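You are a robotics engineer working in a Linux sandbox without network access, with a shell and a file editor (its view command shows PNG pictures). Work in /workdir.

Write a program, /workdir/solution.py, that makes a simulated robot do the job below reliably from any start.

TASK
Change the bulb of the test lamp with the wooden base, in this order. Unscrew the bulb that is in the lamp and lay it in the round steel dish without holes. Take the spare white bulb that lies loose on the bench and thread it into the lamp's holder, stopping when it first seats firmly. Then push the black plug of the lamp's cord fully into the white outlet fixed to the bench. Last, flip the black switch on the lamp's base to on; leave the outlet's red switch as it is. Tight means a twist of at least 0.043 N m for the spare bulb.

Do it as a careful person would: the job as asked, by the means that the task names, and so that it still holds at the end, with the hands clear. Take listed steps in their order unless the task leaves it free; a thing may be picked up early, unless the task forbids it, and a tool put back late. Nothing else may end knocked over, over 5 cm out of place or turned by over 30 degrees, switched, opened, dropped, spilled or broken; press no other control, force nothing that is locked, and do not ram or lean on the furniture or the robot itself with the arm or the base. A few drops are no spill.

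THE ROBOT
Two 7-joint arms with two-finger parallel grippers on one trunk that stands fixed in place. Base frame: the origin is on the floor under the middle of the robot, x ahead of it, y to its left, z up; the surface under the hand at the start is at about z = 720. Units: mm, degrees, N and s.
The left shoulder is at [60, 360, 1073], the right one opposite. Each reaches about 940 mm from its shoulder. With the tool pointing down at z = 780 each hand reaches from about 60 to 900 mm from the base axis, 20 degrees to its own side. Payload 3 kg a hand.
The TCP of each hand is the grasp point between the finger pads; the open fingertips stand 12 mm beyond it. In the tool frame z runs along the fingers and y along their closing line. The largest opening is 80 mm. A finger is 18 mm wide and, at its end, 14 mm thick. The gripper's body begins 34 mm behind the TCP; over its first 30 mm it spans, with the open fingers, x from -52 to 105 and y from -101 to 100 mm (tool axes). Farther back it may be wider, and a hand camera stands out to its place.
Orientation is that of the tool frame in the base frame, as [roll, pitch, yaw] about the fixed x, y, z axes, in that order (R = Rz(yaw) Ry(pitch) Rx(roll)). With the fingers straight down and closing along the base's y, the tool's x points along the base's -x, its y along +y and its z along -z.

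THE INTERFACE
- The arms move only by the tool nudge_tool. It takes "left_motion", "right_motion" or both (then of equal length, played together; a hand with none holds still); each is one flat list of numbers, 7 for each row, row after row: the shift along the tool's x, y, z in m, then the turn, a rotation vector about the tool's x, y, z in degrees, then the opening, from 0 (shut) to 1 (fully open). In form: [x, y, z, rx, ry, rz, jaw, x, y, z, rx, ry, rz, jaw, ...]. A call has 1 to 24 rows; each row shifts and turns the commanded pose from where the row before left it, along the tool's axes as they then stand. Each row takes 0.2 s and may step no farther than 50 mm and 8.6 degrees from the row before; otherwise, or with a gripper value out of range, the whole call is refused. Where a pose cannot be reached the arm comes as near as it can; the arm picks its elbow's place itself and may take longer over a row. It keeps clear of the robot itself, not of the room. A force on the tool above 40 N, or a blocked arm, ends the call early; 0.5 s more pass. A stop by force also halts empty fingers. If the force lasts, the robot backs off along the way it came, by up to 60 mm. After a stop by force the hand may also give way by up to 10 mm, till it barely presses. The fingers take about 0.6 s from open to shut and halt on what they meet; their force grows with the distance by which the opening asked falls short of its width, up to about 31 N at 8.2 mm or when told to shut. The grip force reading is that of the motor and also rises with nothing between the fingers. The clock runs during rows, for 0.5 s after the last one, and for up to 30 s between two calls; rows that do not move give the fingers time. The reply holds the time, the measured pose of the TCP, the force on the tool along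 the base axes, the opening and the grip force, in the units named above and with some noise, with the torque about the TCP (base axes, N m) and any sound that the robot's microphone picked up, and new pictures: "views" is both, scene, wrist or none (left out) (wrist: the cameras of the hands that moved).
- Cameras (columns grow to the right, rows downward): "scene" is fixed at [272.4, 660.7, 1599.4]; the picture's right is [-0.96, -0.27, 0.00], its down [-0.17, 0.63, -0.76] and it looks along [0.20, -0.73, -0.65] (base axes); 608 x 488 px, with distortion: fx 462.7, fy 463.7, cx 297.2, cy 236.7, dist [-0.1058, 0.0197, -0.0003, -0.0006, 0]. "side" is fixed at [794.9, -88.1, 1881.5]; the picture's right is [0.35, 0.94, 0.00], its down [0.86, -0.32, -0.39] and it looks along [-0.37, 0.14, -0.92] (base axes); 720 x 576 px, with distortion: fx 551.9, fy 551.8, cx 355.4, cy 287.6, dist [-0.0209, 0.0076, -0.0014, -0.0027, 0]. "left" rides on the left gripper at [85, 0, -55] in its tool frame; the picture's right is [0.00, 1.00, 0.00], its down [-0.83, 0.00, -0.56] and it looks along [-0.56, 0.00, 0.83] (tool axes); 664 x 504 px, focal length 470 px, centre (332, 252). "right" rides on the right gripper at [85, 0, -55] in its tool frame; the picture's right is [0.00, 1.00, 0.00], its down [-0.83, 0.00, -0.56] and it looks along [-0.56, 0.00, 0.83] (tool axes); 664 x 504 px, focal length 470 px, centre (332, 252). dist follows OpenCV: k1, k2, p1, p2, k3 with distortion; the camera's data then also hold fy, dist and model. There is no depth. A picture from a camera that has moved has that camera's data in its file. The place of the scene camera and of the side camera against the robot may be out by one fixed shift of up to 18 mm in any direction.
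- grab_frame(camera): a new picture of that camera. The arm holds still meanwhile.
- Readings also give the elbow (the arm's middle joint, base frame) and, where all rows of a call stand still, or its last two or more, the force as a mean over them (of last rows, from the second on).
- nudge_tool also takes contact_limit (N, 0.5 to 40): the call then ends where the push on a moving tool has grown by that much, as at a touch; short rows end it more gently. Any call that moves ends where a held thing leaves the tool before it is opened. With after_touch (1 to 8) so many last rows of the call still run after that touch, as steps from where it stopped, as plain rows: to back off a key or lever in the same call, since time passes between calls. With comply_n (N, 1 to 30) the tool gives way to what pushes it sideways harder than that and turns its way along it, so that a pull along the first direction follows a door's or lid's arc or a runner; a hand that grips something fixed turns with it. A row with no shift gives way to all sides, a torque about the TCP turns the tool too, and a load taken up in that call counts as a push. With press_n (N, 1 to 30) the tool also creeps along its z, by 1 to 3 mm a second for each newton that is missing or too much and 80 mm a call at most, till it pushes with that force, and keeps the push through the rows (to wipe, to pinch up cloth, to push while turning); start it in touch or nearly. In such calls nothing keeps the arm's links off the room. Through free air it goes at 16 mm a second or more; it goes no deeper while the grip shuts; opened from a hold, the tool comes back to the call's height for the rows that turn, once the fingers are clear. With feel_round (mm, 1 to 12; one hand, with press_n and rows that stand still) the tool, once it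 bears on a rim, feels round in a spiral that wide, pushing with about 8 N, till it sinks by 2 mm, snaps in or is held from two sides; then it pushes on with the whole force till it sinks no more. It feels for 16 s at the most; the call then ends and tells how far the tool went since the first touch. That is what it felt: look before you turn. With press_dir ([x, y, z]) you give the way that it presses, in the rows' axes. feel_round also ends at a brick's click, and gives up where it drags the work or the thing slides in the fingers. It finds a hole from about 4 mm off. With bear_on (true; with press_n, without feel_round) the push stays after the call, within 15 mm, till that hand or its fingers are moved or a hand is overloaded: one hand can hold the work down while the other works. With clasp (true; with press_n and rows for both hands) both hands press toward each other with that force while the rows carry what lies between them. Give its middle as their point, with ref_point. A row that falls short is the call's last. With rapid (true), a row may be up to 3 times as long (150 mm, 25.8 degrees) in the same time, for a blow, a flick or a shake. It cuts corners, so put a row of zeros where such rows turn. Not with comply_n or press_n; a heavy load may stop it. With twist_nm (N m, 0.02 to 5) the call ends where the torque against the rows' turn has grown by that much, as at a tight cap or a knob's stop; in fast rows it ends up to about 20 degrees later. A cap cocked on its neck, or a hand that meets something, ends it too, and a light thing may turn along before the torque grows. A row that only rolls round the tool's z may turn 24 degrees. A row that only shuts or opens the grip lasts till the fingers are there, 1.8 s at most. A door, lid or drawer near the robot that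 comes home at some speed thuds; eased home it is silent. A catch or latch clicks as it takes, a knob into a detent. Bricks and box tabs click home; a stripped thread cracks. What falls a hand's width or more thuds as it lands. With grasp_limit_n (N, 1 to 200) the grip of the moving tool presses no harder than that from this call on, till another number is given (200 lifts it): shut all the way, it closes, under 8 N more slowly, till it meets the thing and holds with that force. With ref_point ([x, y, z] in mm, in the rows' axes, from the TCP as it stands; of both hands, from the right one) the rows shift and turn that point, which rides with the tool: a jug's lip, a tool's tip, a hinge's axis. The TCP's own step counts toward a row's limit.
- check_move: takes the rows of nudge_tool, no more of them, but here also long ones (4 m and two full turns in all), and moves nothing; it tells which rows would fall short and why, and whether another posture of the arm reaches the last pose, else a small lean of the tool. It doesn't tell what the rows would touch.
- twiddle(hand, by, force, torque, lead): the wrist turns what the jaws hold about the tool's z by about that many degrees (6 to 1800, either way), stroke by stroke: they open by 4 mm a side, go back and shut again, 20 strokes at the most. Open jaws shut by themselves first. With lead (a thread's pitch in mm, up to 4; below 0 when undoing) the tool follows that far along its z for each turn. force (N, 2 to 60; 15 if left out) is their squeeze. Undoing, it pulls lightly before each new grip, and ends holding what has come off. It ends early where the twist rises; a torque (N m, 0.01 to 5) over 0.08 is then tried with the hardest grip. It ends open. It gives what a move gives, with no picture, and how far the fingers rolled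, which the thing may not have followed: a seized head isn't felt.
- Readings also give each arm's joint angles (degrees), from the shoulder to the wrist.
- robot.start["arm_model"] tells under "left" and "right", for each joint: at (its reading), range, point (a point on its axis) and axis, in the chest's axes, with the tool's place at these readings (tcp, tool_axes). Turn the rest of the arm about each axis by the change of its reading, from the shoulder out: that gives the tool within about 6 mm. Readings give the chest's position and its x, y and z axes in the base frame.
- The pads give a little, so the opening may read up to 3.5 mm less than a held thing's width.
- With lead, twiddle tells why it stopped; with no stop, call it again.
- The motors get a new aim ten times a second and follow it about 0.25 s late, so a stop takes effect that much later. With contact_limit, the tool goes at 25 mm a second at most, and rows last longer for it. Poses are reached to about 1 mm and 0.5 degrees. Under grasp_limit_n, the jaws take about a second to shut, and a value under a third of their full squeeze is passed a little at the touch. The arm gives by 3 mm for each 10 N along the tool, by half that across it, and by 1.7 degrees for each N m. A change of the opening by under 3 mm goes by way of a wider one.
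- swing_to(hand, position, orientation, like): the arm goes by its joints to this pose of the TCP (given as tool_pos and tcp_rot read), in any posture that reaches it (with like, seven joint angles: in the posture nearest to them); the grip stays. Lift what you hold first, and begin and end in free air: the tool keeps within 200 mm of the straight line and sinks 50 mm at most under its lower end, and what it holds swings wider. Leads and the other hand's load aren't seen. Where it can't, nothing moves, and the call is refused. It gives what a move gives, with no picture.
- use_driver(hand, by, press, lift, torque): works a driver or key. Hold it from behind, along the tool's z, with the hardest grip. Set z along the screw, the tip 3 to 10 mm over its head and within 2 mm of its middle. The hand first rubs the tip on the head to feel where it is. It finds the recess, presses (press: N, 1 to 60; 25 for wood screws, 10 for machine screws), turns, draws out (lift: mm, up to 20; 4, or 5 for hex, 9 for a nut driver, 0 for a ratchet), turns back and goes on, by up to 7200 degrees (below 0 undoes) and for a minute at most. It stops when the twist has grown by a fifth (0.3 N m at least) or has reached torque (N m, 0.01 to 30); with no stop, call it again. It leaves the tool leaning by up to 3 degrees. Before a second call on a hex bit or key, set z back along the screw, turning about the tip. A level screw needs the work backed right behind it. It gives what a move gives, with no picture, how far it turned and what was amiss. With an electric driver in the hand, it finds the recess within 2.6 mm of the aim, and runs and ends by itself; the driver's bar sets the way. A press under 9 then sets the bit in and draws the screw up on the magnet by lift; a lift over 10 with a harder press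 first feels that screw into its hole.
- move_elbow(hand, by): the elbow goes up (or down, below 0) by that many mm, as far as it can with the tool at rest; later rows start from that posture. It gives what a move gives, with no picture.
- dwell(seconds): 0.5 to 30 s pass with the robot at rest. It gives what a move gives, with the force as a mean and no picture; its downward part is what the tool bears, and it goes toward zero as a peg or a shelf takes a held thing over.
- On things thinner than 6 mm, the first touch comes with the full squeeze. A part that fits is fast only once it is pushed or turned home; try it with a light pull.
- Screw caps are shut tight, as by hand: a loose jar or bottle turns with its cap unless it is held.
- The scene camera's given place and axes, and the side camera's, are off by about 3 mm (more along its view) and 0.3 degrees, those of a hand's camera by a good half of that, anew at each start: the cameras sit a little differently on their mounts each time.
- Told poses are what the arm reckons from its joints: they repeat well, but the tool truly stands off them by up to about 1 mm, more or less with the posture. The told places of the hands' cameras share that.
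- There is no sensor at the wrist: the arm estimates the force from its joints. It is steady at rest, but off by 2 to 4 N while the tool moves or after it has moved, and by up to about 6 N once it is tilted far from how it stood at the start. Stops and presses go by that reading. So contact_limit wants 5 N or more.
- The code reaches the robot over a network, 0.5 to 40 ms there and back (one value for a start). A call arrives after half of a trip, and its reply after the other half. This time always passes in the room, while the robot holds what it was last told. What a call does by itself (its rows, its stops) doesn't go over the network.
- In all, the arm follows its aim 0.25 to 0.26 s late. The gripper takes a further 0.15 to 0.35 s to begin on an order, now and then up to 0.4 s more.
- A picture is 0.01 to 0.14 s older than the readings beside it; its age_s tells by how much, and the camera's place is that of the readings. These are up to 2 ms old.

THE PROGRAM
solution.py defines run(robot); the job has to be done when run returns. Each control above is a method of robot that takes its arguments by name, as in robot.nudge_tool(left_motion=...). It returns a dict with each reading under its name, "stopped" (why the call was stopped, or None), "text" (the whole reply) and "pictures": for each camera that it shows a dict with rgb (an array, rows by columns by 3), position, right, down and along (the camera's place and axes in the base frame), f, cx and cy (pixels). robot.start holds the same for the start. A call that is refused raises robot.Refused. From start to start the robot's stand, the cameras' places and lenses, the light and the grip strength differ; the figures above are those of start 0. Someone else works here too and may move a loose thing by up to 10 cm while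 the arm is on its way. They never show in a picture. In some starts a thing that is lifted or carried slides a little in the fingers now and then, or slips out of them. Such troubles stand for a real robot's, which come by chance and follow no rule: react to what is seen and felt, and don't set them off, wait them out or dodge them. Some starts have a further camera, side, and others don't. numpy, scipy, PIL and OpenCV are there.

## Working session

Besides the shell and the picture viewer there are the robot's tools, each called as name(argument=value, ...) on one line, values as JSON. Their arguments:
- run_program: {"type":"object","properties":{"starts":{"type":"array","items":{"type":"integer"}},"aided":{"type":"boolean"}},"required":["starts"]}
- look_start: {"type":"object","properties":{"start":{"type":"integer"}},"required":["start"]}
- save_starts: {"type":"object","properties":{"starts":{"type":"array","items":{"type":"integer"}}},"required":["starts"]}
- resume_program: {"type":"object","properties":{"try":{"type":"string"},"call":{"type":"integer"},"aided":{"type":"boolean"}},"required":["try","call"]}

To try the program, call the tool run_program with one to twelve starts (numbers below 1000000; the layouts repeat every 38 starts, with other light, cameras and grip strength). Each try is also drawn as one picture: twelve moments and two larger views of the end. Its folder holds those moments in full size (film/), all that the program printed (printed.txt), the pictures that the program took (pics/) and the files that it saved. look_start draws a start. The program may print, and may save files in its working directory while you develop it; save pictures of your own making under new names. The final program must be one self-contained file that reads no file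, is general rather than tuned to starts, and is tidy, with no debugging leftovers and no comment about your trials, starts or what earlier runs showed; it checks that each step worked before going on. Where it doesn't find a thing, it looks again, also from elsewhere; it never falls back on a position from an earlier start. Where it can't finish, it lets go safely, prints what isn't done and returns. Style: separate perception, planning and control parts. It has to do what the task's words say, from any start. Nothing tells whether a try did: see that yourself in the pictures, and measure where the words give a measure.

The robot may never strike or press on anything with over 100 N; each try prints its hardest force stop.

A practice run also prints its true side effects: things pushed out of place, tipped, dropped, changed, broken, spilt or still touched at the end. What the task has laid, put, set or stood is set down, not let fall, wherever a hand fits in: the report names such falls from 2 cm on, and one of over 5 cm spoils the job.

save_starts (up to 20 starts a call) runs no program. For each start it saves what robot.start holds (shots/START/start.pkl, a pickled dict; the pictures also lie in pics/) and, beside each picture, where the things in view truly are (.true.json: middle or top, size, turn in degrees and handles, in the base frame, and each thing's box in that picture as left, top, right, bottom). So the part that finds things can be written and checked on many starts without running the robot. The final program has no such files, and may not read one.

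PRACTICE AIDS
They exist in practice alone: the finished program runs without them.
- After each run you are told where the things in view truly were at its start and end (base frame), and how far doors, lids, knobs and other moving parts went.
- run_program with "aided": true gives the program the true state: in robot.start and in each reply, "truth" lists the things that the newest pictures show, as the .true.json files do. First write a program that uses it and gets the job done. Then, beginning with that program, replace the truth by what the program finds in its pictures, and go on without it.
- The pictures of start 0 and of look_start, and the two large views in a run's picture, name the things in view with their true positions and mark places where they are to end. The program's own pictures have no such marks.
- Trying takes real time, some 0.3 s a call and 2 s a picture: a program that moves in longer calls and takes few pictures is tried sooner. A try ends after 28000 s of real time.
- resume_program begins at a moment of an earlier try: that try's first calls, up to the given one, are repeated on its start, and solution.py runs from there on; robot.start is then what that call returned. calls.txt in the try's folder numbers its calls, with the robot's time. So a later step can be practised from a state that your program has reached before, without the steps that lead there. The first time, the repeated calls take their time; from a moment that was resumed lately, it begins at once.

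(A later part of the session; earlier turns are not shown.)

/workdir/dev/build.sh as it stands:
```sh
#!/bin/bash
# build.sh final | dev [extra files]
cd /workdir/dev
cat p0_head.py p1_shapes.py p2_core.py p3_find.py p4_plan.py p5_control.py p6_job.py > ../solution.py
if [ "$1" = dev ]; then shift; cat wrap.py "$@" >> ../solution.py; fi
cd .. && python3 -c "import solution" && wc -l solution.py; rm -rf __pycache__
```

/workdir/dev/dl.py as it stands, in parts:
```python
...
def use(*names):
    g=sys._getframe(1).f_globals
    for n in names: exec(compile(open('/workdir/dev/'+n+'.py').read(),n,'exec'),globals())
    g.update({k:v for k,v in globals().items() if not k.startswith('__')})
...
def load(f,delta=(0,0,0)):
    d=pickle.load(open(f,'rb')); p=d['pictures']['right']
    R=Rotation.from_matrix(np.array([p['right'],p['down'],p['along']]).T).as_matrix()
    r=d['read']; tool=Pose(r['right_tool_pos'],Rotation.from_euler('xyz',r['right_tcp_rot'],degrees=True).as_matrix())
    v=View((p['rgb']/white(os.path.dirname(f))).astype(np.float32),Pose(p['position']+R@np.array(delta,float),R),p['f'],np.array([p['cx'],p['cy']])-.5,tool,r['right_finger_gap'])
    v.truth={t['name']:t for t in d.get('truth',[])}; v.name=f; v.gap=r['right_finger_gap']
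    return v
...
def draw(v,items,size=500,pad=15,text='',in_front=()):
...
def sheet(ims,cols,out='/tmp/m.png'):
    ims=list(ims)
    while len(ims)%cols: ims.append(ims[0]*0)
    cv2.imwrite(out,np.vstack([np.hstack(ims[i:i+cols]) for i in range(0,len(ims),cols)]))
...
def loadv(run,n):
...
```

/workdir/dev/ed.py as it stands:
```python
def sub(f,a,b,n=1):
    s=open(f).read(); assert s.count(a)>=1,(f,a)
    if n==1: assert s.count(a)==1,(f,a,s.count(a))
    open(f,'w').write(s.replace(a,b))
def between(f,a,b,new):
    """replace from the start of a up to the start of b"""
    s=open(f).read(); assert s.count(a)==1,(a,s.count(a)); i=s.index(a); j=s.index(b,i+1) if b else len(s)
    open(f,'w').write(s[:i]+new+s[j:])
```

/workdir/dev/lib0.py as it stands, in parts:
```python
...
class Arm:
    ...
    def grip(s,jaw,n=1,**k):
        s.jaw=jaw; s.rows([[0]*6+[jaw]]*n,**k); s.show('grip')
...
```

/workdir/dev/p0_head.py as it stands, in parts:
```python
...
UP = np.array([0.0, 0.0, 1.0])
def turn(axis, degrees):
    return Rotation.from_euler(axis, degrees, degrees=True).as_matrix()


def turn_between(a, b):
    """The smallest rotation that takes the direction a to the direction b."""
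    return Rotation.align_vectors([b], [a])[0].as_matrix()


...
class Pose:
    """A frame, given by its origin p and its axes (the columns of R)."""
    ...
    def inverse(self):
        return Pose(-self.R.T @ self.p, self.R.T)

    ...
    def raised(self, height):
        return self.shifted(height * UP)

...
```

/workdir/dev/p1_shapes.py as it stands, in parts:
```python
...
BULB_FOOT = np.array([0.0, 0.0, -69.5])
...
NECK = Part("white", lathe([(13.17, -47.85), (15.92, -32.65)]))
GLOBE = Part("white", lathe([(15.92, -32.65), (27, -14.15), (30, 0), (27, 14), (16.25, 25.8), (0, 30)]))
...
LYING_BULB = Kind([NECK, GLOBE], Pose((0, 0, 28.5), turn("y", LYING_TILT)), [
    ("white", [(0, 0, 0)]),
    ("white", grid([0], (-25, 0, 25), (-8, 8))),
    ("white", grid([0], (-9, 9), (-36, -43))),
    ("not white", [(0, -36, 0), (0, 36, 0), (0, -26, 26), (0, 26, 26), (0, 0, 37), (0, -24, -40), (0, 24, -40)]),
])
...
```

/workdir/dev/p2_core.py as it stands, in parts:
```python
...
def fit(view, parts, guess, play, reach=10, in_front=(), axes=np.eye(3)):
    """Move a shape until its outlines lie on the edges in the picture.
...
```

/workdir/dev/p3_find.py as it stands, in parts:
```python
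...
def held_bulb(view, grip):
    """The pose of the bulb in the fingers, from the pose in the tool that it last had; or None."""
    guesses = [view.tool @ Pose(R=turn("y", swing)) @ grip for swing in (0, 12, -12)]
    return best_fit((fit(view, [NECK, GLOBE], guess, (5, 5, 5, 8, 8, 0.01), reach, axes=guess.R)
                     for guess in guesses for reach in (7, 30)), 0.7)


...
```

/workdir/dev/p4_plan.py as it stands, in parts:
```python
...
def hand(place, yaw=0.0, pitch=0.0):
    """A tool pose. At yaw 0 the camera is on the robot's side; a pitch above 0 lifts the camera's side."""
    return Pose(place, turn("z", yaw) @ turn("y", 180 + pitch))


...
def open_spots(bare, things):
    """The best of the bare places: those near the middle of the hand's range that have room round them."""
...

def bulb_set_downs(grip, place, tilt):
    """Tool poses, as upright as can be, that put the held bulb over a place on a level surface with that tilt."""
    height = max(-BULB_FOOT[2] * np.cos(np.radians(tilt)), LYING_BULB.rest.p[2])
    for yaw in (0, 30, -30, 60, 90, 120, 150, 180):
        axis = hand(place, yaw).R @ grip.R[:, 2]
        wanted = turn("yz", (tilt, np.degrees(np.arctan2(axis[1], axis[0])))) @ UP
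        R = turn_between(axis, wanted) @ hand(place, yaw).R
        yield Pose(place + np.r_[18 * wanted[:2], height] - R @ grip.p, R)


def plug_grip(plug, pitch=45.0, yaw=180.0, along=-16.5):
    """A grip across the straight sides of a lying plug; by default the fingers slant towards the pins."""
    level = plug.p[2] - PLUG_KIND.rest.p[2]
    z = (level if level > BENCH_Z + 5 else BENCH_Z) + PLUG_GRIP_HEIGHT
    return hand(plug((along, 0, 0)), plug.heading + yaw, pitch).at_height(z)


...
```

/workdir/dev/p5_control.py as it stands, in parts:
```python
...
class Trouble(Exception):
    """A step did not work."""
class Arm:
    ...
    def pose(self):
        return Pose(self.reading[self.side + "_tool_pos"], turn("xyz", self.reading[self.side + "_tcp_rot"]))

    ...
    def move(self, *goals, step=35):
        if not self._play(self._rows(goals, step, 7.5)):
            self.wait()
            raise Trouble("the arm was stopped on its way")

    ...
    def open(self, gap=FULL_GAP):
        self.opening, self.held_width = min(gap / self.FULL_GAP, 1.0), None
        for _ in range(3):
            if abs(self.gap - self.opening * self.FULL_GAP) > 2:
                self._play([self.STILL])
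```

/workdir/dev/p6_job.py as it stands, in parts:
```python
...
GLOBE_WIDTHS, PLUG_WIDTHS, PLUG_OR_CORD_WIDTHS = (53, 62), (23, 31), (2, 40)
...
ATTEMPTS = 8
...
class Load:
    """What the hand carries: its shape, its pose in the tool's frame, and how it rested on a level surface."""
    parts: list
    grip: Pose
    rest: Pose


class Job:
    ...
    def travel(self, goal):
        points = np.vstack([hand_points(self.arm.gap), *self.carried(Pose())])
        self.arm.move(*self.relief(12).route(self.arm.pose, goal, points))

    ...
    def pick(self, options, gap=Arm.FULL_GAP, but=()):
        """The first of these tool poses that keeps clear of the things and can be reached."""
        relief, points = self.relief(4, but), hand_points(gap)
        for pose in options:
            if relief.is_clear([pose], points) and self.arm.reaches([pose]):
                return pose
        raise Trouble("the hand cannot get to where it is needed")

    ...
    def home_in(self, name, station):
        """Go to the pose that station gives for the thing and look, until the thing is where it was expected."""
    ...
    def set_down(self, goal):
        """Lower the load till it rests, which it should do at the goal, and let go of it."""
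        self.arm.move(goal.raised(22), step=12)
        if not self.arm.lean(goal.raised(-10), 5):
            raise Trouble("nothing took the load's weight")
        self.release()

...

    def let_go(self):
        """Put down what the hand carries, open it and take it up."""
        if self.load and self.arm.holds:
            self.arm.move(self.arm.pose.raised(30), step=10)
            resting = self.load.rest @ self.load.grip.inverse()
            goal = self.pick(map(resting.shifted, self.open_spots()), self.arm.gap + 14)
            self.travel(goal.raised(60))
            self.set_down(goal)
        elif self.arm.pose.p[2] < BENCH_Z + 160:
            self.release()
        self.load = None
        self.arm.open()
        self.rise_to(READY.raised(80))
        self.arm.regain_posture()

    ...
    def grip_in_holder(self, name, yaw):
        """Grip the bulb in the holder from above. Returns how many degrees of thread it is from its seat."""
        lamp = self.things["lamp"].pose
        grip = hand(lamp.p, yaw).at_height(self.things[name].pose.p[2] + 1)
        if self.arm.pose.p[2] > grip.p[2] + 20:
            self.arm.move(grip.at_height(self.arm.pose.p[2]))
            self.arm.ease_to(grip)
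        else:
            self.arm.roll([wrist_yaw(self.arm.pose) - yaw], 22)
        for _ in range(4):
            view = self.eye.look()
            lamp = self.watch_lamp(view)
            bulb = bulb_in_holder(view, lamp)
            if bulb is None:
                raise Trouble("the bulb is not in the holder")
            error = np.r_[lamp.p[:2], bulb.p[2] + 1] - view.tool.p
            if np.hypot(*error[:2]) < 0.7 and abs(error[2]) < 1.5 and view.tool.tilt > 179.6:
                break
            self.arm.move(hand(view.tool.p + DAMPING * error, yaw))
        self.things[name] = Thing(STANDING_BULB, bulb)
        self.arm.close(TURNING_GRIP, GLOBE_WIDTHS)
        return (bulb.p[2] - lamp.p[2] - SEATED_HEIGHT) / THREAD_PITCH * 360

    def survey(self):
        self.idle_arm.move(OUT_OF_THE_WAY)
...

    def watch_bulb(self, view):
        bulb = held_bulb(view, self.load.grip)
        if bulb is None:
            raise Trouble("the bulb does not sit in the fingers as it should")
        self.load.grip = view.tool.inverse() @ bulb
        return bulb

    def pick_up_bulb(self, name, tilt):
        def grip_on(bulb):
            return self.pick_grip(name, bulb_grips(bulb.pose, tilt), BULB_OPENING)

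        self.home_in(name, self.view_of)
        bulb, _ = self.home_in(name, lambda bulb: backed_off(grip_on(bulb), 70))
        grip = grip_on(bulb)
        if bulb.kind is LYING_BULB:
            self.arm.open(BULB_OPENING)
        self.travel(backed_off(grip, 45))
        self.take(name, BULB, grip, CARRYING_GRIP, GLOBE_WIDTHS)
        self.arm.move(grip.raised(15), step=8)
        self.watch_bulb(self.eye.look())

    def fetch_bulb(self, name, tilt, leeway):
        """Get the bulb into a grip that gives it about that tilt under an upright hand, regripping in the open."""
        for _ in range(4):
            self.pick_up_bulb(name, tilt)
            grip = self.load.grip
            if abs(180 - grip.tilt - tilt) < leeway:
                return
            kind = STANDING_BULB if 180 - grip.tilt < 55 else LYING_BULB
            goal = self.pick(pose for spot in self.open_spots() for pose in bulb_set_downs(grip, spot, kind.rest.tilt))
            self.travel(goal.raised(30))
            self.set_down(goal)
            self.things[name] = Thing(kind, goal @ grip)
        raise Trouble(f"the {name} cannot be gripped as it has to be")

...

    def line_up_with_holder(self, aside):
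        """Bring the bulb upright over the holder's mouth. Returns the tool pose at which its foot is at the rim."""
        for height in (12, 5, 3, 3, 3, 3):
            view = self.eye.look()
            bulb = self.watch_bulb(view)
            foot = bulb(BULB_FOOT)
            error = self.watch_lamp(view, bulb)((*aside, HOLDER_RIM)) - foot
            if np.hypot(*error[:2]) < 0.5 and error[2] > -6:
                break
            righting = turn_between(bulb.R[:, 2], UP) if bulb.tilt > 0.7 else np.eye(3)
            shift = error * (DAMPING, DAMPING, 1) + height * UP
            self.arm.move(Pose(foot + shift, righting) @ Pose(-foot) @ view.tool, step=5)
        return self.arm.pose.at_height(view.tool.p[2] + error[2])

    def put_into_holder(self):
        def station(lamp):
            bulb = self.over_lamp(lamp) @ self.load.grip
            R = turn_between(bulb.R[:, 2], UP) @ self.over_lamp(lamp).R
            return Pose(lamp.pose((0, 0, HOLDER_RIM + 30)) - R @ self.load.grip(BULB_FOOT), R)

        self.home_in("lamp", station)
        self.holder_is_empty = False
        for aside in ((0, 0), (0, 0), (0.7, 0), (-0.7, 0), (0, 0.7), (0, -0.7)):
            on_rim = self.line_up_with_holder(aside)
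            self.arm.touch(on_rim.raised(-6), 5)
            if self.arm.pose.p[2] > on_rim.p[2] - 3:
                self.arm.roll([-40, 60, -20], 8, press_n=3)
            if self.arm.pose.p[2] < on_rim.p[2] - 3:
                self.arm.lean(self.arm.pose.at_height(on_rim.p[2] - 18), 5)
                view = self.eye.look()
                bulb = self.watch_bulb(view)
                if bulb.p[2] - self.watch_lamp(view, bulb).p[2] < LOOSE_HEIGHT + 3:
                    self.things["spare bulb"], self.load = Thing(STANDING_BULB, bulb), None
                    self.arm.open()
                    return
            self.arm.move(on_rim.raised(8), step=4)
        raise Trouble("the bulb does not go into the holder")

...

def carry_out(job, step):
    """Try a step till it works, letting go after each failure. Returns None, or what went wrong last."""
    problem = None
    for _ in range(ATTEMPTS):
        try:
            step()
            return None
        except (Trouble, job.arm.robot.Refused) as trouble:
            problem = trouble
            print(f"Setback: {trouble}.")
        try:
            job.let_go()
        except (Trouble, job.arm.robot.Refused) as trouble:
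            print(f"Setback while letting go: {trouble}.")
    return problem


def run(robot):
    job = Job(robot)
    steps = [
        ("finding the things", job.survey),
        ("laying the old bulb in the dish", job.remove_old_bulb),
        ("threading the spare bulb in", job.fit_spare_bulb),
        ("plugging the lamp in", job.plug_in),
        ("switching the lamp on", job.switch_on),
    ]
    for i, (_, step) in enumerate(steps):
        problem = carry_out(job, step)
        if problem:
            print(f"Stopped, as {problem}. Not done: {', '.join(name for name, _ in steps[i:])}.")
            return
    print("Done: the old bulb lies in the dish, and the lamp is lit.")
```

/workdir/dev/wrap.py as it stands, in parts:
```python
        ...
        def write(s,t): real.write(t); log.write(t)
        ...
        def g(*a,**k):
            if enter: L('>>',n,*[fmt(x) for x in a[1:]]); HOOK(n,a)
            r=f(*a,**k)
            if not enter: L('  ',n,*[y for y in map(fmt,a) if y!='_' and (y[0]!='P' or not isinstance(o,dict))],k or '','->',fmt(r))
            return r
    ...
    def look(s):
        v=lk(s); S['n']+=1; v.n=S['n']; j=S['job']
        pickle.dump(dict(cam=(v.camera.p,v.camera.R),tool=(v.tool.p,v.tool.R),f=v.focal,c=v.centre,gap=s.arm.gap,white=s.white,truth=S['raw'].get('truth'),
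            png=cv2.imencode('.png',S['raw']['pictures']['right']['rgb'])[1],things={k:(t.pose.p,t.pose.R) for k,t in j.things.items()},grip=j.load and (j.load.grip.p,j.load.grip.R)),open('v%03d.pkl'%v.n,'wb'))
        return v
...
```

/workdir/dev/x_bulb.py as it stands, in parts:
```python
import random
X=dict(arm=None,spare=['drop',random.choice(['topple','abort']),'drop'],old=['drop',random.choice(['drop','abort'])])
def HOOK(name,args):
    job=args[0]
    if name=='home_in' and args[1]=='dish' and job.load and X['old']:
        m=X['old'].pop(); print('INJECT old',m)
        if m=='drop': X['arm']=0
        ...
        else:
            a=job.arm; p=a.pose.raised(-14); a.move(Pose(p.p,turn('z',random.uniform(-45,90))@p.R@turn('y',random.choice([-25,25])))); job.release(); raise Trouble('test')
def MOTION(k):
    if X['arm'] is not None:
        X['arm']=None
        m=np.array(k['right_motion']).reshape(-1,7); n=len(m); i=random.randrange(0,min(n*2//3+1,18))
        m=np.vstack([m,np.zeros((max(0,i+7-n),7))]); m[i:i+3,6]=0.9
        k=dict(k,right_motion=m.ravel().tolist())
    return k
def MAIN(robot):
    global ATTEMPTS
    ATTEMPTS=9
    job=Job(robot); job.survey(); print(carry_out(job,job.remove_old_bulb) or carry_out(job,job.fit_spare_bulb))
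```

run_program(starts=[0,1,2,3,4,6], aided=true)

```text
start 0: the program ran to its end; ended at 197 s after 144 calls; force stops 0; side effects: lamp bulb was dropped, not set down; picture: runs/023_start0/film.png
truly, at the start (base frame, mm): test lamp middle [695.0, -130.0, 751.0], turned -90.0 degrees; lamp bulb middle [700.0, -130.0, 812.0], turned -90.0 degrees; parts dish top [480.0, 190.0, 734.0], turned -90.0 degrees; black lamp plug middle [535.0, -59.0, 727.0], turned -150.0 degrees; bench outlet middle [907.0, 19.0, 927.0], turned -90.0 degrees; lamp switch middle [656.0, -130.0, 755.0], turned to -12.0 degrees (shut -12.0, open 12.0)
truly, at the end (base frame, mm): test lamp middle [696.0, -130.0, 751.0], turned -88.0 degrees; lamp bulb middle [563.0, 126.0, 744.0], turned -60.0 degrees; parts dish top [480.0, 190.0, 734.0], turned -90.0 degrees; black lamp plug middle [535.0, -59.0, 727.0], turned -150.0 degrees; bench outlet middle [907.0, 19.0, 927.0], turned -90.0 degrees; lamp switch middle [657.0, -132.0, 755.0], turned to -12.0 degrees (shut -12.0, open 12.0); spare bulb middle [340.0, -50.0, 769.0], turned -90.0 degrees; outlet switch middle [621.0, -2.0, 759.0], turned to 12.0 degrees (shut -12.0, open 12.0); insulating tape roll middle [340.0, -250.0, 729.0], turned -90.0 degrees; lamp cord middle [584.0, -276.0, 723.0]; kitchen scale tare button middle [684.0, -395.0, 739.0], slid to -0.0 (shut 0.0, open 2.0); steel parts dish middle [480.0, 190.0, 741.0], turned -90.0 degrees
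truly, parts that move: lamp switch turns from -12 (shut) to 12 (open) degrees: -12 at the start, -12 to -12 on the way, -12 at the end; outlet switch turns from -12 (shut) to 12 (open) degrees: 12 at the start, 12 to 12 on the way, 12 at the end; kitchen scale tare button slides from 0 (shut) to 2 (open) mm: -0 at the start, -0 to -0 on the way, -0 at the end; black-plug drawer slides from 0 (shut) to 117 (open) mm: 0 at the start, 0 to 0 on the way, 0 at the end; blue-plug drawer slides from 0 (shut) to 117 (open) mm: 0 at the start, 0 to 0 on the way, 0 at the end; passed-goods drawer slides from 0 (shut) to 117 (open) mm: 0 at the start, 0 to 0 on the way, 0 at the end; grey-plug drawer slides from 0 (shut) to 117 (open) mm: 0 at the start, 0 to 0 on the way, 0 at the end; green-plug drawer slides from 0 (shut) to 117 (open) mm: 0 at the start, 0 to 0 on the way, 0 at the end
INJECT old abort
Setback: test.
Setback while letting go: nothing took the load's weight.
INJECT old drop
Setback: what the hand held has slipped out.
Setback: the hand cannot get to where it is needed.
Setback: the hand cannot get to where it is needed.
Setback: the hand cannot get to where it is needed.
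Setback: the hand cannot get to where it is needed.
Setback: the hand cannot get to where it is needed.
Setback: the hand cannot get to where it is needed.
Setback: the hand cannot get to where it is needed.
the hand cannot get to where it is needed
t=197 pics=45 calls=144 mount [ 85.9  -0.3 -55.6]

start 1: the program ran to its end; ended at 421 s after 362 calls; force stops 0; side effects: none; picture: runs/023_start1/film.png
truly, at the start (base frame, mm): test lamp middle [695.0, -230.0, 751.0], turned -90.0 degrees; lamp bulb middle [700.0, -230.0, 812.0], turned -90.0 degrees; parts dish top [480.0, 90.0, 734.0], turned -90.0 degrees; black lamp plug middle [535.0, -159.0, 727.0], turned -150.0 degrees; bench outlet middle [907.0, -81.0, 927.0], turned -90.0 degrees; lamp switch middle [656.0, -230.0, 755.0], turned to -12.0 degrees (shut -12.0, open 12.0)
truly, at the end (base frame, mm): test lamp middle [699.0, -230.0, 751.0], turned -100.0 degrees; lamp bulb middle [482.0, 91.0, 758.0], turned -83.0 degrees; parts dish top [480.0, 90.0, 734.0], turned -90.0 degrees; black lamp plug middle [535.0, -159.0, 727.0], turned -150.0 degrees; bench outlet middle [907.0, -81.0, 927.0], turned -90.0 degrees; lamp switch middle [661.0, -223.0, 755.0], turned to -12.0 degrees (shut -12.0, open 12.0); spare bulb middle [704.0, -231.0, 812.0], turned -54.0 degrees; outlet switch middle [621.0, -102.0, 759.0], turned to 11.9 degrees (shut -12.0, open 12.0); lamp cord middle [582.0, -373.0, 723.0]; kitchen scale middle [770.0, -440.0, 729.0], turned -90.0 degrees; kitchen scale tare button middle [684.0, -495.0, 739.0], slid to -0.0 (shut 0.0, open 2.0); black-plug drawer middle [1042.0, -268.0, 879.0], slid to 0.0 (shut 0.0, open 117.0); blue-plug drawer middle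 [1042.0, -268.0, 813.0], slid to 0.0 (shut 0.0, open 117.0); grey-plug drawer middle [1042.0, -380.0, 879.0], slid to 0.0 (shut 0.0, open 117.0); passed-goods drawer middle [1042.0, -268.0, 747.0], slid to 0.0 (shut 0.0, open 117.0); green-plug drawer middle [1042.0, -380.0, 813.0], slid to 0.0 (shut 0.0, open 117.0)
truly, parts that move: lamp switch turns from -12 (shut) to 12 (open) degrees: -12 at the start, -12 to -12 on the way, -12 at the end; outlet switch turns from -12 (shut) to 12 (open) degrees: 12 at the start, 11.9 to 12 on the way, 11.9 at the end; kitchen scale tare button slides from 0 (shut) to 2 (open) mm: -0 at the start, -0 to -0 on the way, -0 at the end; black-plug drawer slides from 0 (shut) to 117 (open) mm: 0 at the start, 0 to 0 on the way, 0 at the end; blue-plug drawer slides from 0 (shut) to 117 (open) mm: 0 at the start, 0 to 0 on the way, 0 at the end; grey-plug drawer slides from 0 (shut) to 117 (open) mm: 0 at the start, 0 to 0 on the way, 0 at the end; passed-goods drawer slides from 0 (shut) to 117 (open) mm: 0 at the start, 0 to 0 on the way, 0 at the end; green-plug drawer slides from 0 (shut) to 117 (open) mm: 0 at the start, 0 to 0 on the way, 0 at the end
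INJECT old drop
Setback: what the hand held has slipped out.
INJECT old drop
Setback: what the hand held has slipped out.
INJECT spare drop
Setback: what the hand held has slipped out.
INJECT spare abort
Setback: test.
INJECT spare drop
Setback: the bulb does not sit in the fingers as it should.
Setback while letting go: what the hand held has slipped out.
Setback: what the hand held has slipped out.
Setback: the hand cannot get to where it is needed.
None
t=421 pics=114 calls=362 mount [ 85.3   0.6 -53.7]

start 2: the program ran to its end; ended at 409 s after 345 calls; force stops 0; side effects: none; picture: runs/023_start2/film.png
truly, at the start (base frame, mm): test lamp middle [695.0, -180.0, 751.0], turned -90.0 degrees; lamp bulb middle [700.0, -180.0, 812.0], turned -90.0 degrees; parts dish top [480.0, 140.0, 734.0], turned -90.0 degrees; black lamp plug middle [535.0, -109.0, 727.0], turned -150.0 degrees; bench outlet middle [907.0, -31.0, 927.0], turned -90.0 degrees; lamp switch middle [656.0, -180.0, 755.0], turned to -12.0 degrees (shut -12.0, open 12.0)
truly, at the end (base frame, mm): test lamp middle [694.0, -181.0, 751.0], turned -98.0 degrees; lamp bulb middle [478.0, 138.0, 758.0], turned 93.0 degrees; parts dish top [480.0, 140.0, 734.0], turned -90.0 degrees; black lamp plug middle [535.0, -118.0, 727.0], turned -144.0 degrees; bench outlet middle [907.0, -31.0, 927.0], turned -90.0 degrees; lamp switch middle [656.0, -175.0, 755.0], turned to -12.0 degrees (shut -12.0, open 12.0); spare bulb middle [699.0, -181.0, 812.0], turned 69.0 degrees; outlet switch middle [621.0, -52.0, 759.0], turned to 12.0 degrees (shut -12.0, open 12.0); lamp cord middle [582.0, -326.0, 723.0]; kitchen scale middle [770.0, -390.0, 729.0], turned -90.0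 degrees; kitchen scale tare button middle [684.0, -445.0, 739.0], slid to -0.0 (shut 0.0, open 2.0); black-plug drawer middle [1042.0, -218.0, 879.0], slid to 0.0 (shut 0.0, open 117.0); blue-plug drawer middle [1042.0, -218.0, 813.0], slid to 0.0 (shut 0.0, open 117.0); grey-plug drawer middle [1042.0, -330.0, 879.0], slid to 0.0 (shut 0.0, open 117.0); passed-goods drawer middle [1042.0, -218.0, 747.0], slid to 0.0 (shut 0.0, open 117.0); green-plug drawer middle [1042.0, -330.0, 813.0], slid to 0.0 (shut 0.0, open 117.0)
truly, parts that move: lamp switch turns from -12 (shut) to 12 (open) degrees: -12 at the start, -12 to -12 on the way, -12 at the end; outlet switch turns from -12 (shut) to 12 (open) degrees: 12 at the start, 12 to 12 on the way, 12 at the end; kitchen scale tare button slides from 0 (shut) to 2 (open) mm: -0 at the start, -0 to -0 on the way, -0 at the end; black-plug drawer slides from 0 (shut) to 117 (open) mm: 0 at the start, 0 to 0 on the way, 0 at the end; blue-plug drawer slides from 0 (shut) to 117 (open) mm: 0 at the start, 0 to 0 on the way, 0 at the end; grey-plug drawer slides from 0 (shut) to 117 (open) mm: 0 at the start, 0 to 0 on the way, 0 at the end; passed-goods drawer slides from 0 (shut) to 117 (open) mm: 0 at the start, 0 to 0 on the way, 0 at the end; green-plug drawer slides from 0 (shut) to 117 (open) mm: 0 at the start, 0 to 0 on the way, 0 at the end
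INJECT old drop
Setback: what the hand held has slipped out.
Setback: the bulb does not sit in the fingers as it should.
INJECT old drop
Setback: what the hand held has slipped out.
INJECT spare drop
Setback: what the hand held has slipped out.
INJECT spare abort
Setback: test.
INJECT spare drop
Setback: what the hand held has slipped out.
None
t=409 pics=107 calls=345 mount [ 85.9  -0.3 -55.3]

start 3: the program ran to its end; ended at 377 s after 337 calls; force stops 0; side effects: none; picture: runs/023_start3/film.png
truly, at the start (base frame, mm): test lamp middle [695.0, -130.0, 751.0], turned -90.0 degrees; lamp bulb middle [700.0, -130.0, 812.0], turned -90.0 degrees; parts dish top [480.0, 190.0, 734.0], turned -90.0 degrees; black lamp plug middle [535.0, -59.0, 727.0], turned -150.0 degrees; bench outlet middle [907.0, 19.0, 927.0], turned -90.0 degrees; lamp switch middle [656.0, -130.0, 755.0], turned to -12.0 degrees (shut -12.0, open 12.0)
truly, at the end (base frame, mm): test lamp middle [696.0, -129.0, 751.0], turned -97.0 degrees; lamp bulb middle [484.0, 190.0, 758.0], turned -97.0 degrees; parts dish top [480.0, 190.0, 734.0], turned -90.0 degrees; black lamp plug middle [535.0, -59.0, 727.0], turned -150.0 degrees; bench outlet middle [907.0, 19.0, 927.0], turned -90.0 degrees; lamp switch middle [658.0, -124.0, 755.0], turned to -12.0 degrees (shut -12.0, open 12.0); spare bulb middle [701.0, -129.0, 812.0], turned 84.0 degrees; outlet switch middle [621.0, -2.0, 759.0], turned to 12.0 degrees (shut -12.0, open 12.0); lamp cord middle [582.0, -274.0, 723.0]; kitchen scale middle [770.0, -340.0, 729.0], turned -90.0 degrees; kitchen scale tare button middle [684.0, -395.0, 739.0], slid to -0.0 (shut 0.0, open 2.0); black-plug drawer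 middle [1042.0, -168.0, 879.0], slid to 0.0 (shut 0.0, open 117.0); blue-plug drawer middle [1042.0, -168.0, 813.0], slid to 0.0 (shut 0.0, open 117.0); grey-plug drawer middle [1042.0, -280.0, 879.0], slid to 0.0 (shut 0.0, open 117.0); passed-goods drawer middle [1042.0, -168.0, 747.0], slid to 0.0 (shut 0.0, open 117.0); green-plug drawer middle [1042.0, -280.0, 813.0], slid to 0.0 (shut 0.0, open 117.0)
truly, parts that move: lamp switch turns from -12 (shut) to 12 (open) degrees: -12 at the start, -12 to -12 on the way, -12 at the end; outlet switch turns from -12 (shut) to 12 (open) degrees: 12 at the start, 12 to 12 on the way, 12 at the end; kitchen scale tare button slides from 0 (shut) to 2 (open) mm: -0 at the start, -0 to -0 on the way, -0 at the end; black-plug drawer slides from 0 (shut) to 117 (open) mm: 0 at the start, 0 to 0 on the way, 0 at the end; blue-plug drawer slides from 0 (shut) to 117 (open) mm: 0 at the start, 0 to 0 on the way, 0 at the end; grey-plug drawer slides from 0 (shut) to 117 (open) mm: 0 at the start, 0 to 0 on the way, 0 at the end; passed-goods drawer slides from 0 (shut) to 117 (open) mm: 0 at the start, 0 to 0 on the way, 0 at the end; green-plug drawer slides from 0 (shut) to 117 (open) mm: 0 at the start, 0 to 0 on the way, 0 at the end
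INJECT old drop
Setback: what the hand held has slipped out.
INJECT old drop
Setback: what the hand held has slipped out.
INJECT spare drop
Setback: what the hand held has slipped out.
INJECT spare abort
Setback: test.
INJECT spare drop
Setback: what the hand held has slipped out.
None
t=377 pics=106 calls=337 mount [ 85.2   0.1 -54.1]

start 4: the program ran to its end; ended at 814 s after 612 calls; force stops 0; side effects: none; picture: runs/023_start4/film.png
truly, at the start (base frame, mm): test lamp middle [695.0, -230.0, 751.0], turned -90.0 degrees; lamp bulb middle [700.0, -230.0, 812.0], turned -90.0 degrees; parts dish top [480.0, 90.0, 734.0], turned -90.0 degrees; black lamp plug middle [535.0, -159.0, 727.0], turned -150.0 degrees; bench outlet middle [907.0, -81.0, 927.0], turned -90.0 degrees; lamp switch middle [656.0, -230.0, 755.0], turned to -12.0 degrees (shut -12.0, open 12.0)
truly, at the end (base frame, mm): test lamp middle [694.0, -229.0, 751.0], turned -98.0 degrees; lamp bulb middle [478.0, 95.0, 758.0], turned -98.0 degrees; parts dish top [480.0, 90.0, 734.0], turned -90.0 degrees; black lamp plug middle [515.0, -155.0, 727.0], turned -149.0 degrees; bench outlet middle [907.0, -81.0, 927.0], turned -90.0 degrees; lamp switch middle [656.0, -224.0, 755.0], turned to -12.0 degrees (shut -12.0, open 12.0); spare bulb middle [699.0, -230.0, 812.0], turned -64.0 degrees; outlet switch middle [621.0, -102.0, 759.0], turned to 12.0 degrees (shut -12.0, open 12.0); lamp cord middle [578.0, -373.0, 723.0]; kitchen scale middle [770.0, -440.0, 729.0], turned -90.0 degrees; kitchen scale tare button middle [684.0, -495.0, 739.0], slid to -0.0 (shut 0.0, open 2.0); black-plug drawer middle [1042.0, -268.0, 879.0], slid to 0.0 (shut 0.0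, open 117.0); blue-plug drawer middle [1042.0, -268.0, 813.0], slid to 0.0 (shut 0.0, open 117.0); grey-plug drawer middle [1042.0, -380.0, 879.0], slid to 0.0 (shut 0.0, open 117.0); passed-goods drawer middle [1042.0, -268.0, 747.0], slid to 0.0 (shut 0.0, open 117.0); green-plug drawer middle [1042.0, -380.0, 813.0], slid to 0.0 (shut 0.0, open 117.0)
truly, parts that move: lamp switch turns from -12 (shut) to 12 (open) degrees: -12 at the start, -12 to -12 on the way, -12 at the end; outlet switch turns from -12 (shut) to 12 (open) degrees: 12 at the start, 12 to 12 on the way, 12 at the end; kitchen scale tare button slides from 0 (shut) to 2 (open) mm: -0 at the start, -0 to -0 on the way, -0 at the end; black-plug drawer slides from 0 (shut) to 117 (open) mm: 0 at the start, 0 to 0 on the way, 0 at the end; blue-plug drawer slides from 0 (shut) to 117 (open) mm: 0 at the start, 0 to 0 on the way, 0 at the end; grey-plug drawer slides from 0 (shut) to 117 (open) mm: 0 at the start, 0 to 0 on the way, 0 at the end; passed-goods drawer slides from 0 (shut) to 117 (open) mm: 0 at the start, 0 to 0 on the way, 0 at the end; green-plug drawer slides from 0 (shut) to 117 (open) mm: 0 at the start, 0 to 0 on the way, 0 at the end
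INJECT old abort
Setback: test.
Setback: the bulb does not sit in the fingers as it should.
INJECT old drop
Setback: what the hand held has slipped out.
Setback: the bulb does not sit in the fingers as it should.
Setback: the bulb does not sit in the fingers as it should.
Setback: the bulb does not sit in the fingers as it should.
Setback: the bulb does not sit in the fingers as it should.
INJECT spare drop
Setback: what the hand held has slipped out.
INJECT spare topple
Setback: test.
Setback: nothing took the load's weight.
INJECT spare drop
Setback: what the hand held has slipped out.
Setback: the bulb does not sit in the fingers as it should.
None
t=814 pics=152 calls=612 mount [ 85.5   1.8 -54.3]

start 6: the program ran to its end; ended at 378 s after 366 calls; force stops 0; side effects: none; picture: runs/023_start6/film.png
truly, at the start (base frame, mm): test lamp middle [695.0, -130.0, 751.0], turned -90.0 degrees; lamp bulb middle [700.0, -130.0, 812.0], turned -90.0 degrees; parts dish top [480.0, 190.0, 734.0], turned -90.0 degrees; black lamp plug middle [535.0, -59.0, 727.0], turned -150.0 degrees; bench outlet middle [907.0, 19.0, 927.0], turned -90.0 degrees; lamp switch middle [656.0, -130.0, 755.0], turned to -12.0 degrees (shut -12.0, open 12.0)
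truly, at the end (base frame, mm): test lamp middle [697.0, -130.0, 751.0], turned -98.0 degrees; lamp bulb middle [478.0, 190.0, 758.0], turned 85.0 degrees; parts dish top [480.0, 190.0, 734.0], turned -90.0 degrees; black lamp plug middle [532.0, -60.0, 727.0], turned -150.0 degrees; bench outlet middle [907.0, 19.0, 927.0], turned -90.0 degrees; lamp switch middle [659.0, -125.0, 755.0], turned to -12.0 degrees (shut -12.0, open 12.0); spare bulb middle [702.0, -131.0, 812.0], turned 36.0 degrees; outlet switch middle [621.0, -2.0, 759.0], turned to 12.0 degrees (shut -12.0, open 12.0); lamp cord middle [582.0, -274.0, 723.0]; kitchen scale middle [770.0, -340.0, 729.0], turned -90.0 degrees; kitchen scale tare button middle [684.0, -395.0, 739.0], slid to -0.0 (shut 0.0, open 2.0); black-plug drawer middle [1042.0, -168.0, 879.0], slid to 0.0 (shut 0.0, open 117.0); black plug middle [1042.0, -189.0, 868.0], turned -95.0 degrees; blue-plug drawer middle [1042.0, -168.0, 813.0], slid to 0.0 (shut 0.0, open 117.0); grey-plug drawer middle [1042.0, -280.0, 879.0], slid to 0.0 (shut 0.0, open 117.0); passed-goods drawer middle [1042.0, -168.0, 747.0], slid to 0.0 (shut 0.0, open 117.0)
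truly, parts that move: lamp switch turns from -12 (shut) to 12 (open) degrees: -12 at the start, -12 to -12 on the way, -12 at the end; outlet switch turns from -12 (shut) to 12 (open) degrees: 12 at the start, 12 to 12 on the way, 12 at the end; kitchen scale tare button slides from 0 (shut) to 2 (open) mm: -0 at the start, -0 to -0 on the way, -0 at the end; black-plug drawer slides from 0 (shut) to 117 (open) mm: 0 at the start, 0 to 0 on the way, 0 at the end; blue-plug drawer slides from 0 (shut) to 117 (open) mm: 0 at the start, 0 to 0 on the way, 0 at the end; grey-plug drawer slides from 0 (shut) to 117 (open) mm: 0 at the start, 0 to 0 on the way, 0 at the end; passed-goods drawer slides from 0 (shut) to 117 (open) mm: 0 at the start, 0 to 0 on the way, 0 at the end; green-plug drawer slides from 0 (shut) to 117 (open) mm: 0 at the start, 0 to 0 on the way, 0 at the end
INJECT old abort
Setback: test.
Setback while letting go: the hand cannot get to where it is needed.
INJECT old drop
Setback: what the hand held has slipped out.
Setback: the bulb does not sit in the fingers as it should.
INJECT spare drop
Setback: what the hand held has slipped out.
INJECT spare topple
Setback: test.
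INJECT spare drop
Setback: what the hand held has slipped out.
None
t=378 pics=105 calls=366 mount [ 85.5   0.6 -58.7]
```

```bash
cd /workdir/runs; grep -B12 "nothing took" 023_start0/log.txt 023_start4/log.txt | grep -v "chk every" | cut -c20-230; echo; tail -14 023_start0/log.txt | cut -c1-200; echo; grep -B4 "letting go" 023_start6/log.txt | cut -c1-200; grep -h "held_bulb.*None" 023_start2/log.txt 023_start4/log.txt 023_start6/log.txt; grep -h swing 023_start0/log.txt 023_start4/log.txt | head -4
```

```text
  82.6 c59    follow_lamp v22  -> P[ 701.2 -131.7  719.7] h1.6 t0.2
  84.0 c60     mv move  [699.4, -131.0, 879.4] [-180.0, 44.9, -180.0] F [-0.5, -1.6, -1.4] Tz 0.03 g 57.4 j1 59.5  
  84.0 c60 >> home_in dish _
INJECT old abort
Setback: test.
  84.0 c60 >> let_go
  85.4 c61     mv move  [699.4, -131.0, 909.3] [-180.0, 44.9, -180.0] F [-0.1, -0.7, -1.4] Tz 0.01 g 57.4 j1 60.8  
  91.4 c63     mv move  [447.5, -159.2, 850.8] [-179.3, 44.8, -179.8] F [1.0, -2.1, -0.8] Tz 0.06 g 57.4 j1 107.3  
  91.4 c63 >> set_down P[ 448.3 -159.8  791. ] h179.9 t135.1
  93.2 c64     mv move  [449.1, -157.5, 814.1] [-177.6, 43.9, 179.7] F [1.6, -0.9, -1.4] Tz -0.11 g 57.4 j1 101.8  
  94.1 c65     mv touch {'contact_limit': 5} [449.1, -157.5, 814.0] [-177.6, 43.9, 179.7] F [1.5, -0.8, -1.5] Tz -0.13 g 57.4 j1 101.8  ['right hand out of reach, approached as far as the arm can: row 1 (row 1: 
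Setback while letting go: nothing took the load's weight.

 512.8 c354 >> take spare bulb (_, _, _) P[ 385.  -129.7  750.8] h15.0 t135.0 25 (53, 62)
 518.0 c355     mv touch {'contact_limit': 8} [385.7, -129.6, 750.0] [179.7, -45.0, 15.1] F [-1.6, -0.8, -1.0] Tz -0.11 g 72.0 j1 33.7  
 519.6 c356     mv close {'grasp_limit_n': 25} [385.7, -129.5, 749.9] [179.6, -45.0, 15.1] F [-1.6, -0.9, -0.9] Tz -0.13 g 58.2 j1 33.7  
 520.5 c357     mv move  [385.3, -130.1, 765.6] [-179.7, -44.9, 14.9] F [-1.2, 0.5, -1.2] Tz -0.34 g 58.2 j1 33.3  
 520.5 c358       TRUE spare bulb [404.0, -123.0, 759.0] -61.0 76
 520.5 c358    held_bulb v81  -> P[ 386.9 -130.1  763.5] h-162.1 t76.6
 526.1 c360     mv move  [403.9, -188.7, 812.9] [176.0, 18.3, -146.4] F [-0.4, 1.2, -0.9] Tz -0.12 g 58.2 j1 -24.7  
 527.9 c361     mv move  [407.0, -195.8, 818.8] [175.2, 26.3, -168.3] F [-1.6, -0.5, -0.1] Tz -0.1 g 58.2 j1 26.1  ['right hand out of reach, approached as far as the arm can: row 4 (row 4: joint 6 at its end (1
 527.9 c361 >> set_down P[ 408.3 -200.6  791.4] h178.5 t148.1
 528.8 c362     mv move  [408.0, -196.1, 818.9] [175.1, 26.9, -169.8] F [-2.0, -0.6, -0.4] Tz -0.08 g 58.2 j1 39.1  ['right hand out of reach, approached as far as the arm can: row 1 (row 1: joint 6 at its end (
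 533.3 c363     mv touch {'contact_limit': 5} [411.9, -196.0, 801.4] [177.3, 27.3, -177.9] F [-1.7, -0.1, -0.8] Tz -0.06 g 58.2 j1 63.4  
Setback: nothing took the load's weight.

 190.9 c139    bulb_in_dish v44  -> None
 190.9 c139 >> fetch_bulb old bulb 76.00 38
 190.9 c139 >> pick_up_bulb old bulb 76.00
 190.9 c139 >> home_in old bulb _
 190.9 c140     chk every row is in reach
 193.6 c141     mv move  [563.0, 117.0, 890.9] [179.7, -25.0, 180.0] F [0.7, -0.7, 2.2] Tz -0.03 g 80.0 j1 19.4  
 193.6 c142    follow v45 ()  -> P[546.6 115.5 749.4] h-150.2 t76.0
 193.6 c142 >> home_in old bulb _
Setback: the hand cannot get to where it is needed.
 193.6 c142 >> let_go
 196.4 c143     mv move  [481.3, -150.6, 1019.7] [-180.0, -0.1, -179.9] F [1.7, -0.8, 1.4] Tz -0.09 g 80.0 j1 -6.7  
 197.3 c144     swing [-6.7, -11.2, 32.6, 137.4, 7.6, 52.5, 20.6] -> [-14.2, -12.2, 39.9, 137.1, 9.7, 53.1, 19.1] [480.9, -150.2, 1020.0] None
the hand cannot get to where it is needed
t=197 pics=45 calls=144 mount [ 85.9  -0.3 -55.6]

  86.4 c98     chk right hand would fall short: row 1 (row 1: joint 6 at its end (1 is at the shoulder); short by 35.0 mm and 0.0 degrees; another posture of the arm reaches the l
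  86.4 c99     chk right hand would fall short: row 1 (row 1: joint 6 at its end (1 is at the shoulder); short by 180.0 mm and 0.0 degrees; another posture of the arm reaches the 
  86.4 c100     chk right hand would fall short: row 1 (row 1: joint 6 at its end (1 is at the shoulder); short by 177.0 mm and 0.0 degrees; another posture of the arm reaches the 
  86.4 c101     chk right hand would fall short: row 1 (row 1: joint 6 at its end (1 is at the shoulder); short by 162.0 mm and 0.0 degrees; another posture of the arm reaches the 
Setback while letting go: the hand cannot get to where it is needed.
 136.5 c93    held_bulb v30  -> None
 132.5 c95    held_bulb v29  -> None
 218.7 c151    held_bulb v41  -> None
 262.7 c181    held_bulb v47  -> None
 308.4 c211    held_bulb v53  -> None
 355.2 c241    held_bulb v59  -> None
 674.2 c455    held_bulb v95  -> None
 124.7 c128    held_bulb v32  -> None
 107.1 c72     swing [73.8, -14.3, -46.0, 137.6, -13.0, 53.1, 36.7] -> [-14.0, -13.3, 39.9, 137.9, 10.3, 52.5, 18.9] [478.3, -150.1, 1021.3] None
 125.3 c84     swing [-7.0, -12.0, 33.0, 138.0, 8.3, 52.0, 20.3] -> [-14.1, -12.8, 39.9, 137.7, 10.2, 52.5, 18.8] [479.1, -149.9, 1019.9] None
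 139.0 c94     swing [-7.2, -11.5, 33.2, 137.3, 7.7, 52.9, 20.8] -> [-13.8, -12.5, 39.6, 137.2, 9.8, 53.1, 19.2] [480.1, -149.2, 1020.9] None
 149.6 c104     swing [-6.8, -11.7, 32.5, 137.9, 8.4, 51.9, 19.6] -> [-13.5, -12.5, 39.0, 137.6, 10.1, 52.4, 18.2] [481.1, -151.7, 1019.9] None
```

```bash
cd /workdir/dev; cat > /tmp/t.py <<'EOF'
import sys,time; sys.path.insert(0,'/workdir/dev')
from dl import *; use('p0_head','p1_shapes','p2_core','p3_find','p4_plan')
ims=[]
for s,n in ((2,30),(4,29),(4,41),(4,47),(4,95),(6,32)):
    v=loadv('023_start%d'%s,n); g=v.tool@v.grip
    p,sup=max((fit(v,[NECK,GLOBE],g,(5,5,5,8,8,.01),r,axes=g.R) for r in (7,30)),key=lambda x:x[1])
    ims.append(draw(v,[([NECK,GLOBE],p)],380,40,'sup %.2f sl %.0f'%(sup,180-v.grip.tilt)))
v=loadv('023_start0',45); ims.append(draw(v,[([NECK,GLOBE],v.things.get('old bulb'))],380,150))
sheet(ims,4)
EOF
python3 /tmp/t.py; sed -n 1,200p ../runs/023_start0/log.txt | grep " mv " | head -60 | awk '{for(i=1;i<=NF;i++) if($i=="j1") printf "%s ",$(i+1)}'
```

```text
8.9 12.9 -1.5 11.4 24.2 11.7 23.8 23.6 23.8 23.4 23.4 21.0 -9.1 -9.1 23.7 23.6 21.1 -9.1 -9.1 23.8 23.7 23.6 21.1 -8.8 -8.8 24.0 23.9 23.9 21.5 13.1 13.0 18.1 57.8 58.1 58.1 58.3 59.5 60.8 107.3 101.8 101.8 101.8 62.6 62.5 73.8 -9.2 25.0 -6.6 19.4 -7.0 -9.3 25.3 19.5 -7.2 
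```

View /tmp/m.png

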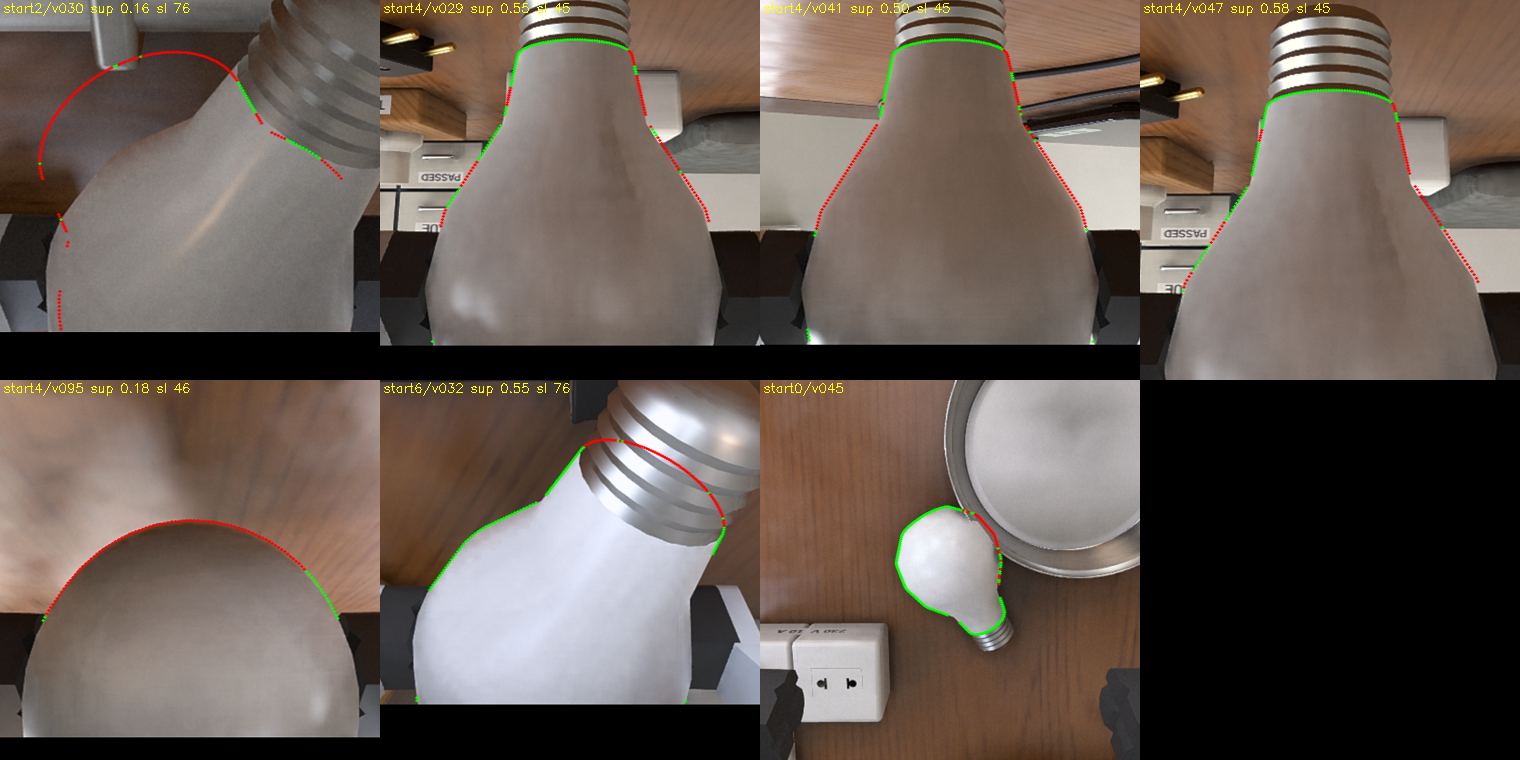

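```bash
cd /workdir/dev; cat > /tmp/e.py <<'EOF'
import sys; sys.path.insert(0,'/workdir/dev')
from ed import *
between('p4_plan.py','def bulb_set_downs(','def plug_grip(','''def bulb_set_downs(grip, place, tilt):
    """Tool poses that put the held bulb over a level place with that tilt; last those that point far outwards."""
    height = max(-BULB_FOOT[2] * np.cos(np.radians(tilt)), LYING_BULB.rest.p[2])
    poses = []
    for yaw in (0, 30, -30, 60, 90, 120, 150, 180):
        axis = hand(place, yaw).R @ grip.R[:, 2]
        wanted = turn("yz", (tilt, np.degrees(np.arctan2(axis[1], axis[0])))) @ UP
        R = turn_between(axis, wanted) @ hand(place, yaw).R
        poses.append(Pose(place + np.r_[18 * wanted[:2], height] - R @ grip.p, R))
    return sorted(poses, key=lambda pose: pose.R[0, 2] > 0.2)


''')
f='p6_job.py'
sub(f,'''        self.arm.move(grip.raised(15), step=8)
        self.watch_bulb(self.eye.look())
''','''        self.arm.move(grip.raised(15), step=8)
''')
wb='''    def watch_bulb(self, view):
        bulb = held_bulb(view, self.load.grip)
        if bulb is None:
            raise Trouble("the bulb does not sit in the fingers as it should")
        self.load.grip = view.tool.inverse() @ bulb
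        return bulb

'''
sub(f,wb,'')
sub(f,'    def line_up_with_holder',wb+'    def line_up_with_holder')
sub(f,'''        self.home_in("lamp", station)
''','''        self.watch_bulb(self.eye.look())
        self.home_in("lamp", station)
''')
sub(f,'''            goal = self.pick(pose for spot in self.open_spots() for pose in bulb_set_downs(grip, spot, kind.rest.tilt))
            self.travel(goal.raised(30))
            self.set_down(goal)
            self.things''','''            goal = self.park(pose for spot in self.open_spots() for pose in bulb_set_downs(grip, spot, kind.rest.tilt))
            self.things''')
sub(f,'''            goal = self.pick(map(resting.shifted, self.open_spots()), self.arm.gap + 14)
            self.travel(goal.raised(60))
            self.set_down(goal)
''','''            self.park(map(resting.shifted, self.open_spots()))
''')
sub(f,'''    def let_go(self):
        """Put down what the hand carries, open it and take it up."""''','''    def park(self, options):
        goal = self.pick(options, self.arm.gap + 14)
        self.travel(goal.raised(50))
        self.set_down(goal)
        return goal

    def let_go(self):
        """Put down what the hand carries, open it and take it up."""''')
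sub(f,'''        self.travel(goal.raised(60))
        self.set_down(goal)
        self.things["plug"]''','''        self.park([goal])
        self.things["plug"]''')
sub(f,'''TURNING_GRIP, GLOBE_WIDTHS)
        start = self.arm.pose
''','''TURNING_GRIP, GLOBE_WIDTHS)
        self.load.rest = LYING_BULB.rest
        start = self.arm.pose
''')
sub(f,'and how it rested on a level surface','and how it can rest on a level surface')
between(f,'def carry_out(','def run(','''def attempt(job, action):
    """Do an action. Returns None, or what went wrong."""
    try:
        action()
        return None
    except (Trouble, job.arm.robot.Refused) as trouble:
        print(f"Setback: {trouble}.")
        return trouble


def carry_out(job, step):
    """Try a step till it works, letting go after each failure. Returns None, or what went wrong last."""
    for _ in range(ATTEMPTS):
        problem = attempt(job, step)
        if problem is None:
            break
        if attempt(job, job.let_go):
            attempt(job, job.let_go)
    return problem


''')
EOF
python3 /tmp/e.py; sed -i "s/spare=\['drop',random.choice(\['topple','abort'\]),'drop'\]/spare=['drop','topple']/; s/old=\['drop',random.choice(\['drop','abort'\])\]/old=['drop','abort']/" x_bulb.py; python3 - <<'EOF'
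s=open('/workdir/dev/x_bulb.py').read()
s=s[:s.index('def MAIN')].replace("m[i:i+3,6]=0.9","m[i:i+3,6]=0.9 if S['job'].arm.gap>45 else 0.55").replace("def MOTION","    if name=='line_up_with_outlet' and X.setdefault('plug',2)>0: X['arm']=0; X['plug']-=1; print('INJECT plug drop')\ndef MOTION")
open('/workdir/dev/x_bulb.py','w').write(s)
EOF
./build.sh dev x_bulb.py
```

```text
1455 solution.py
```

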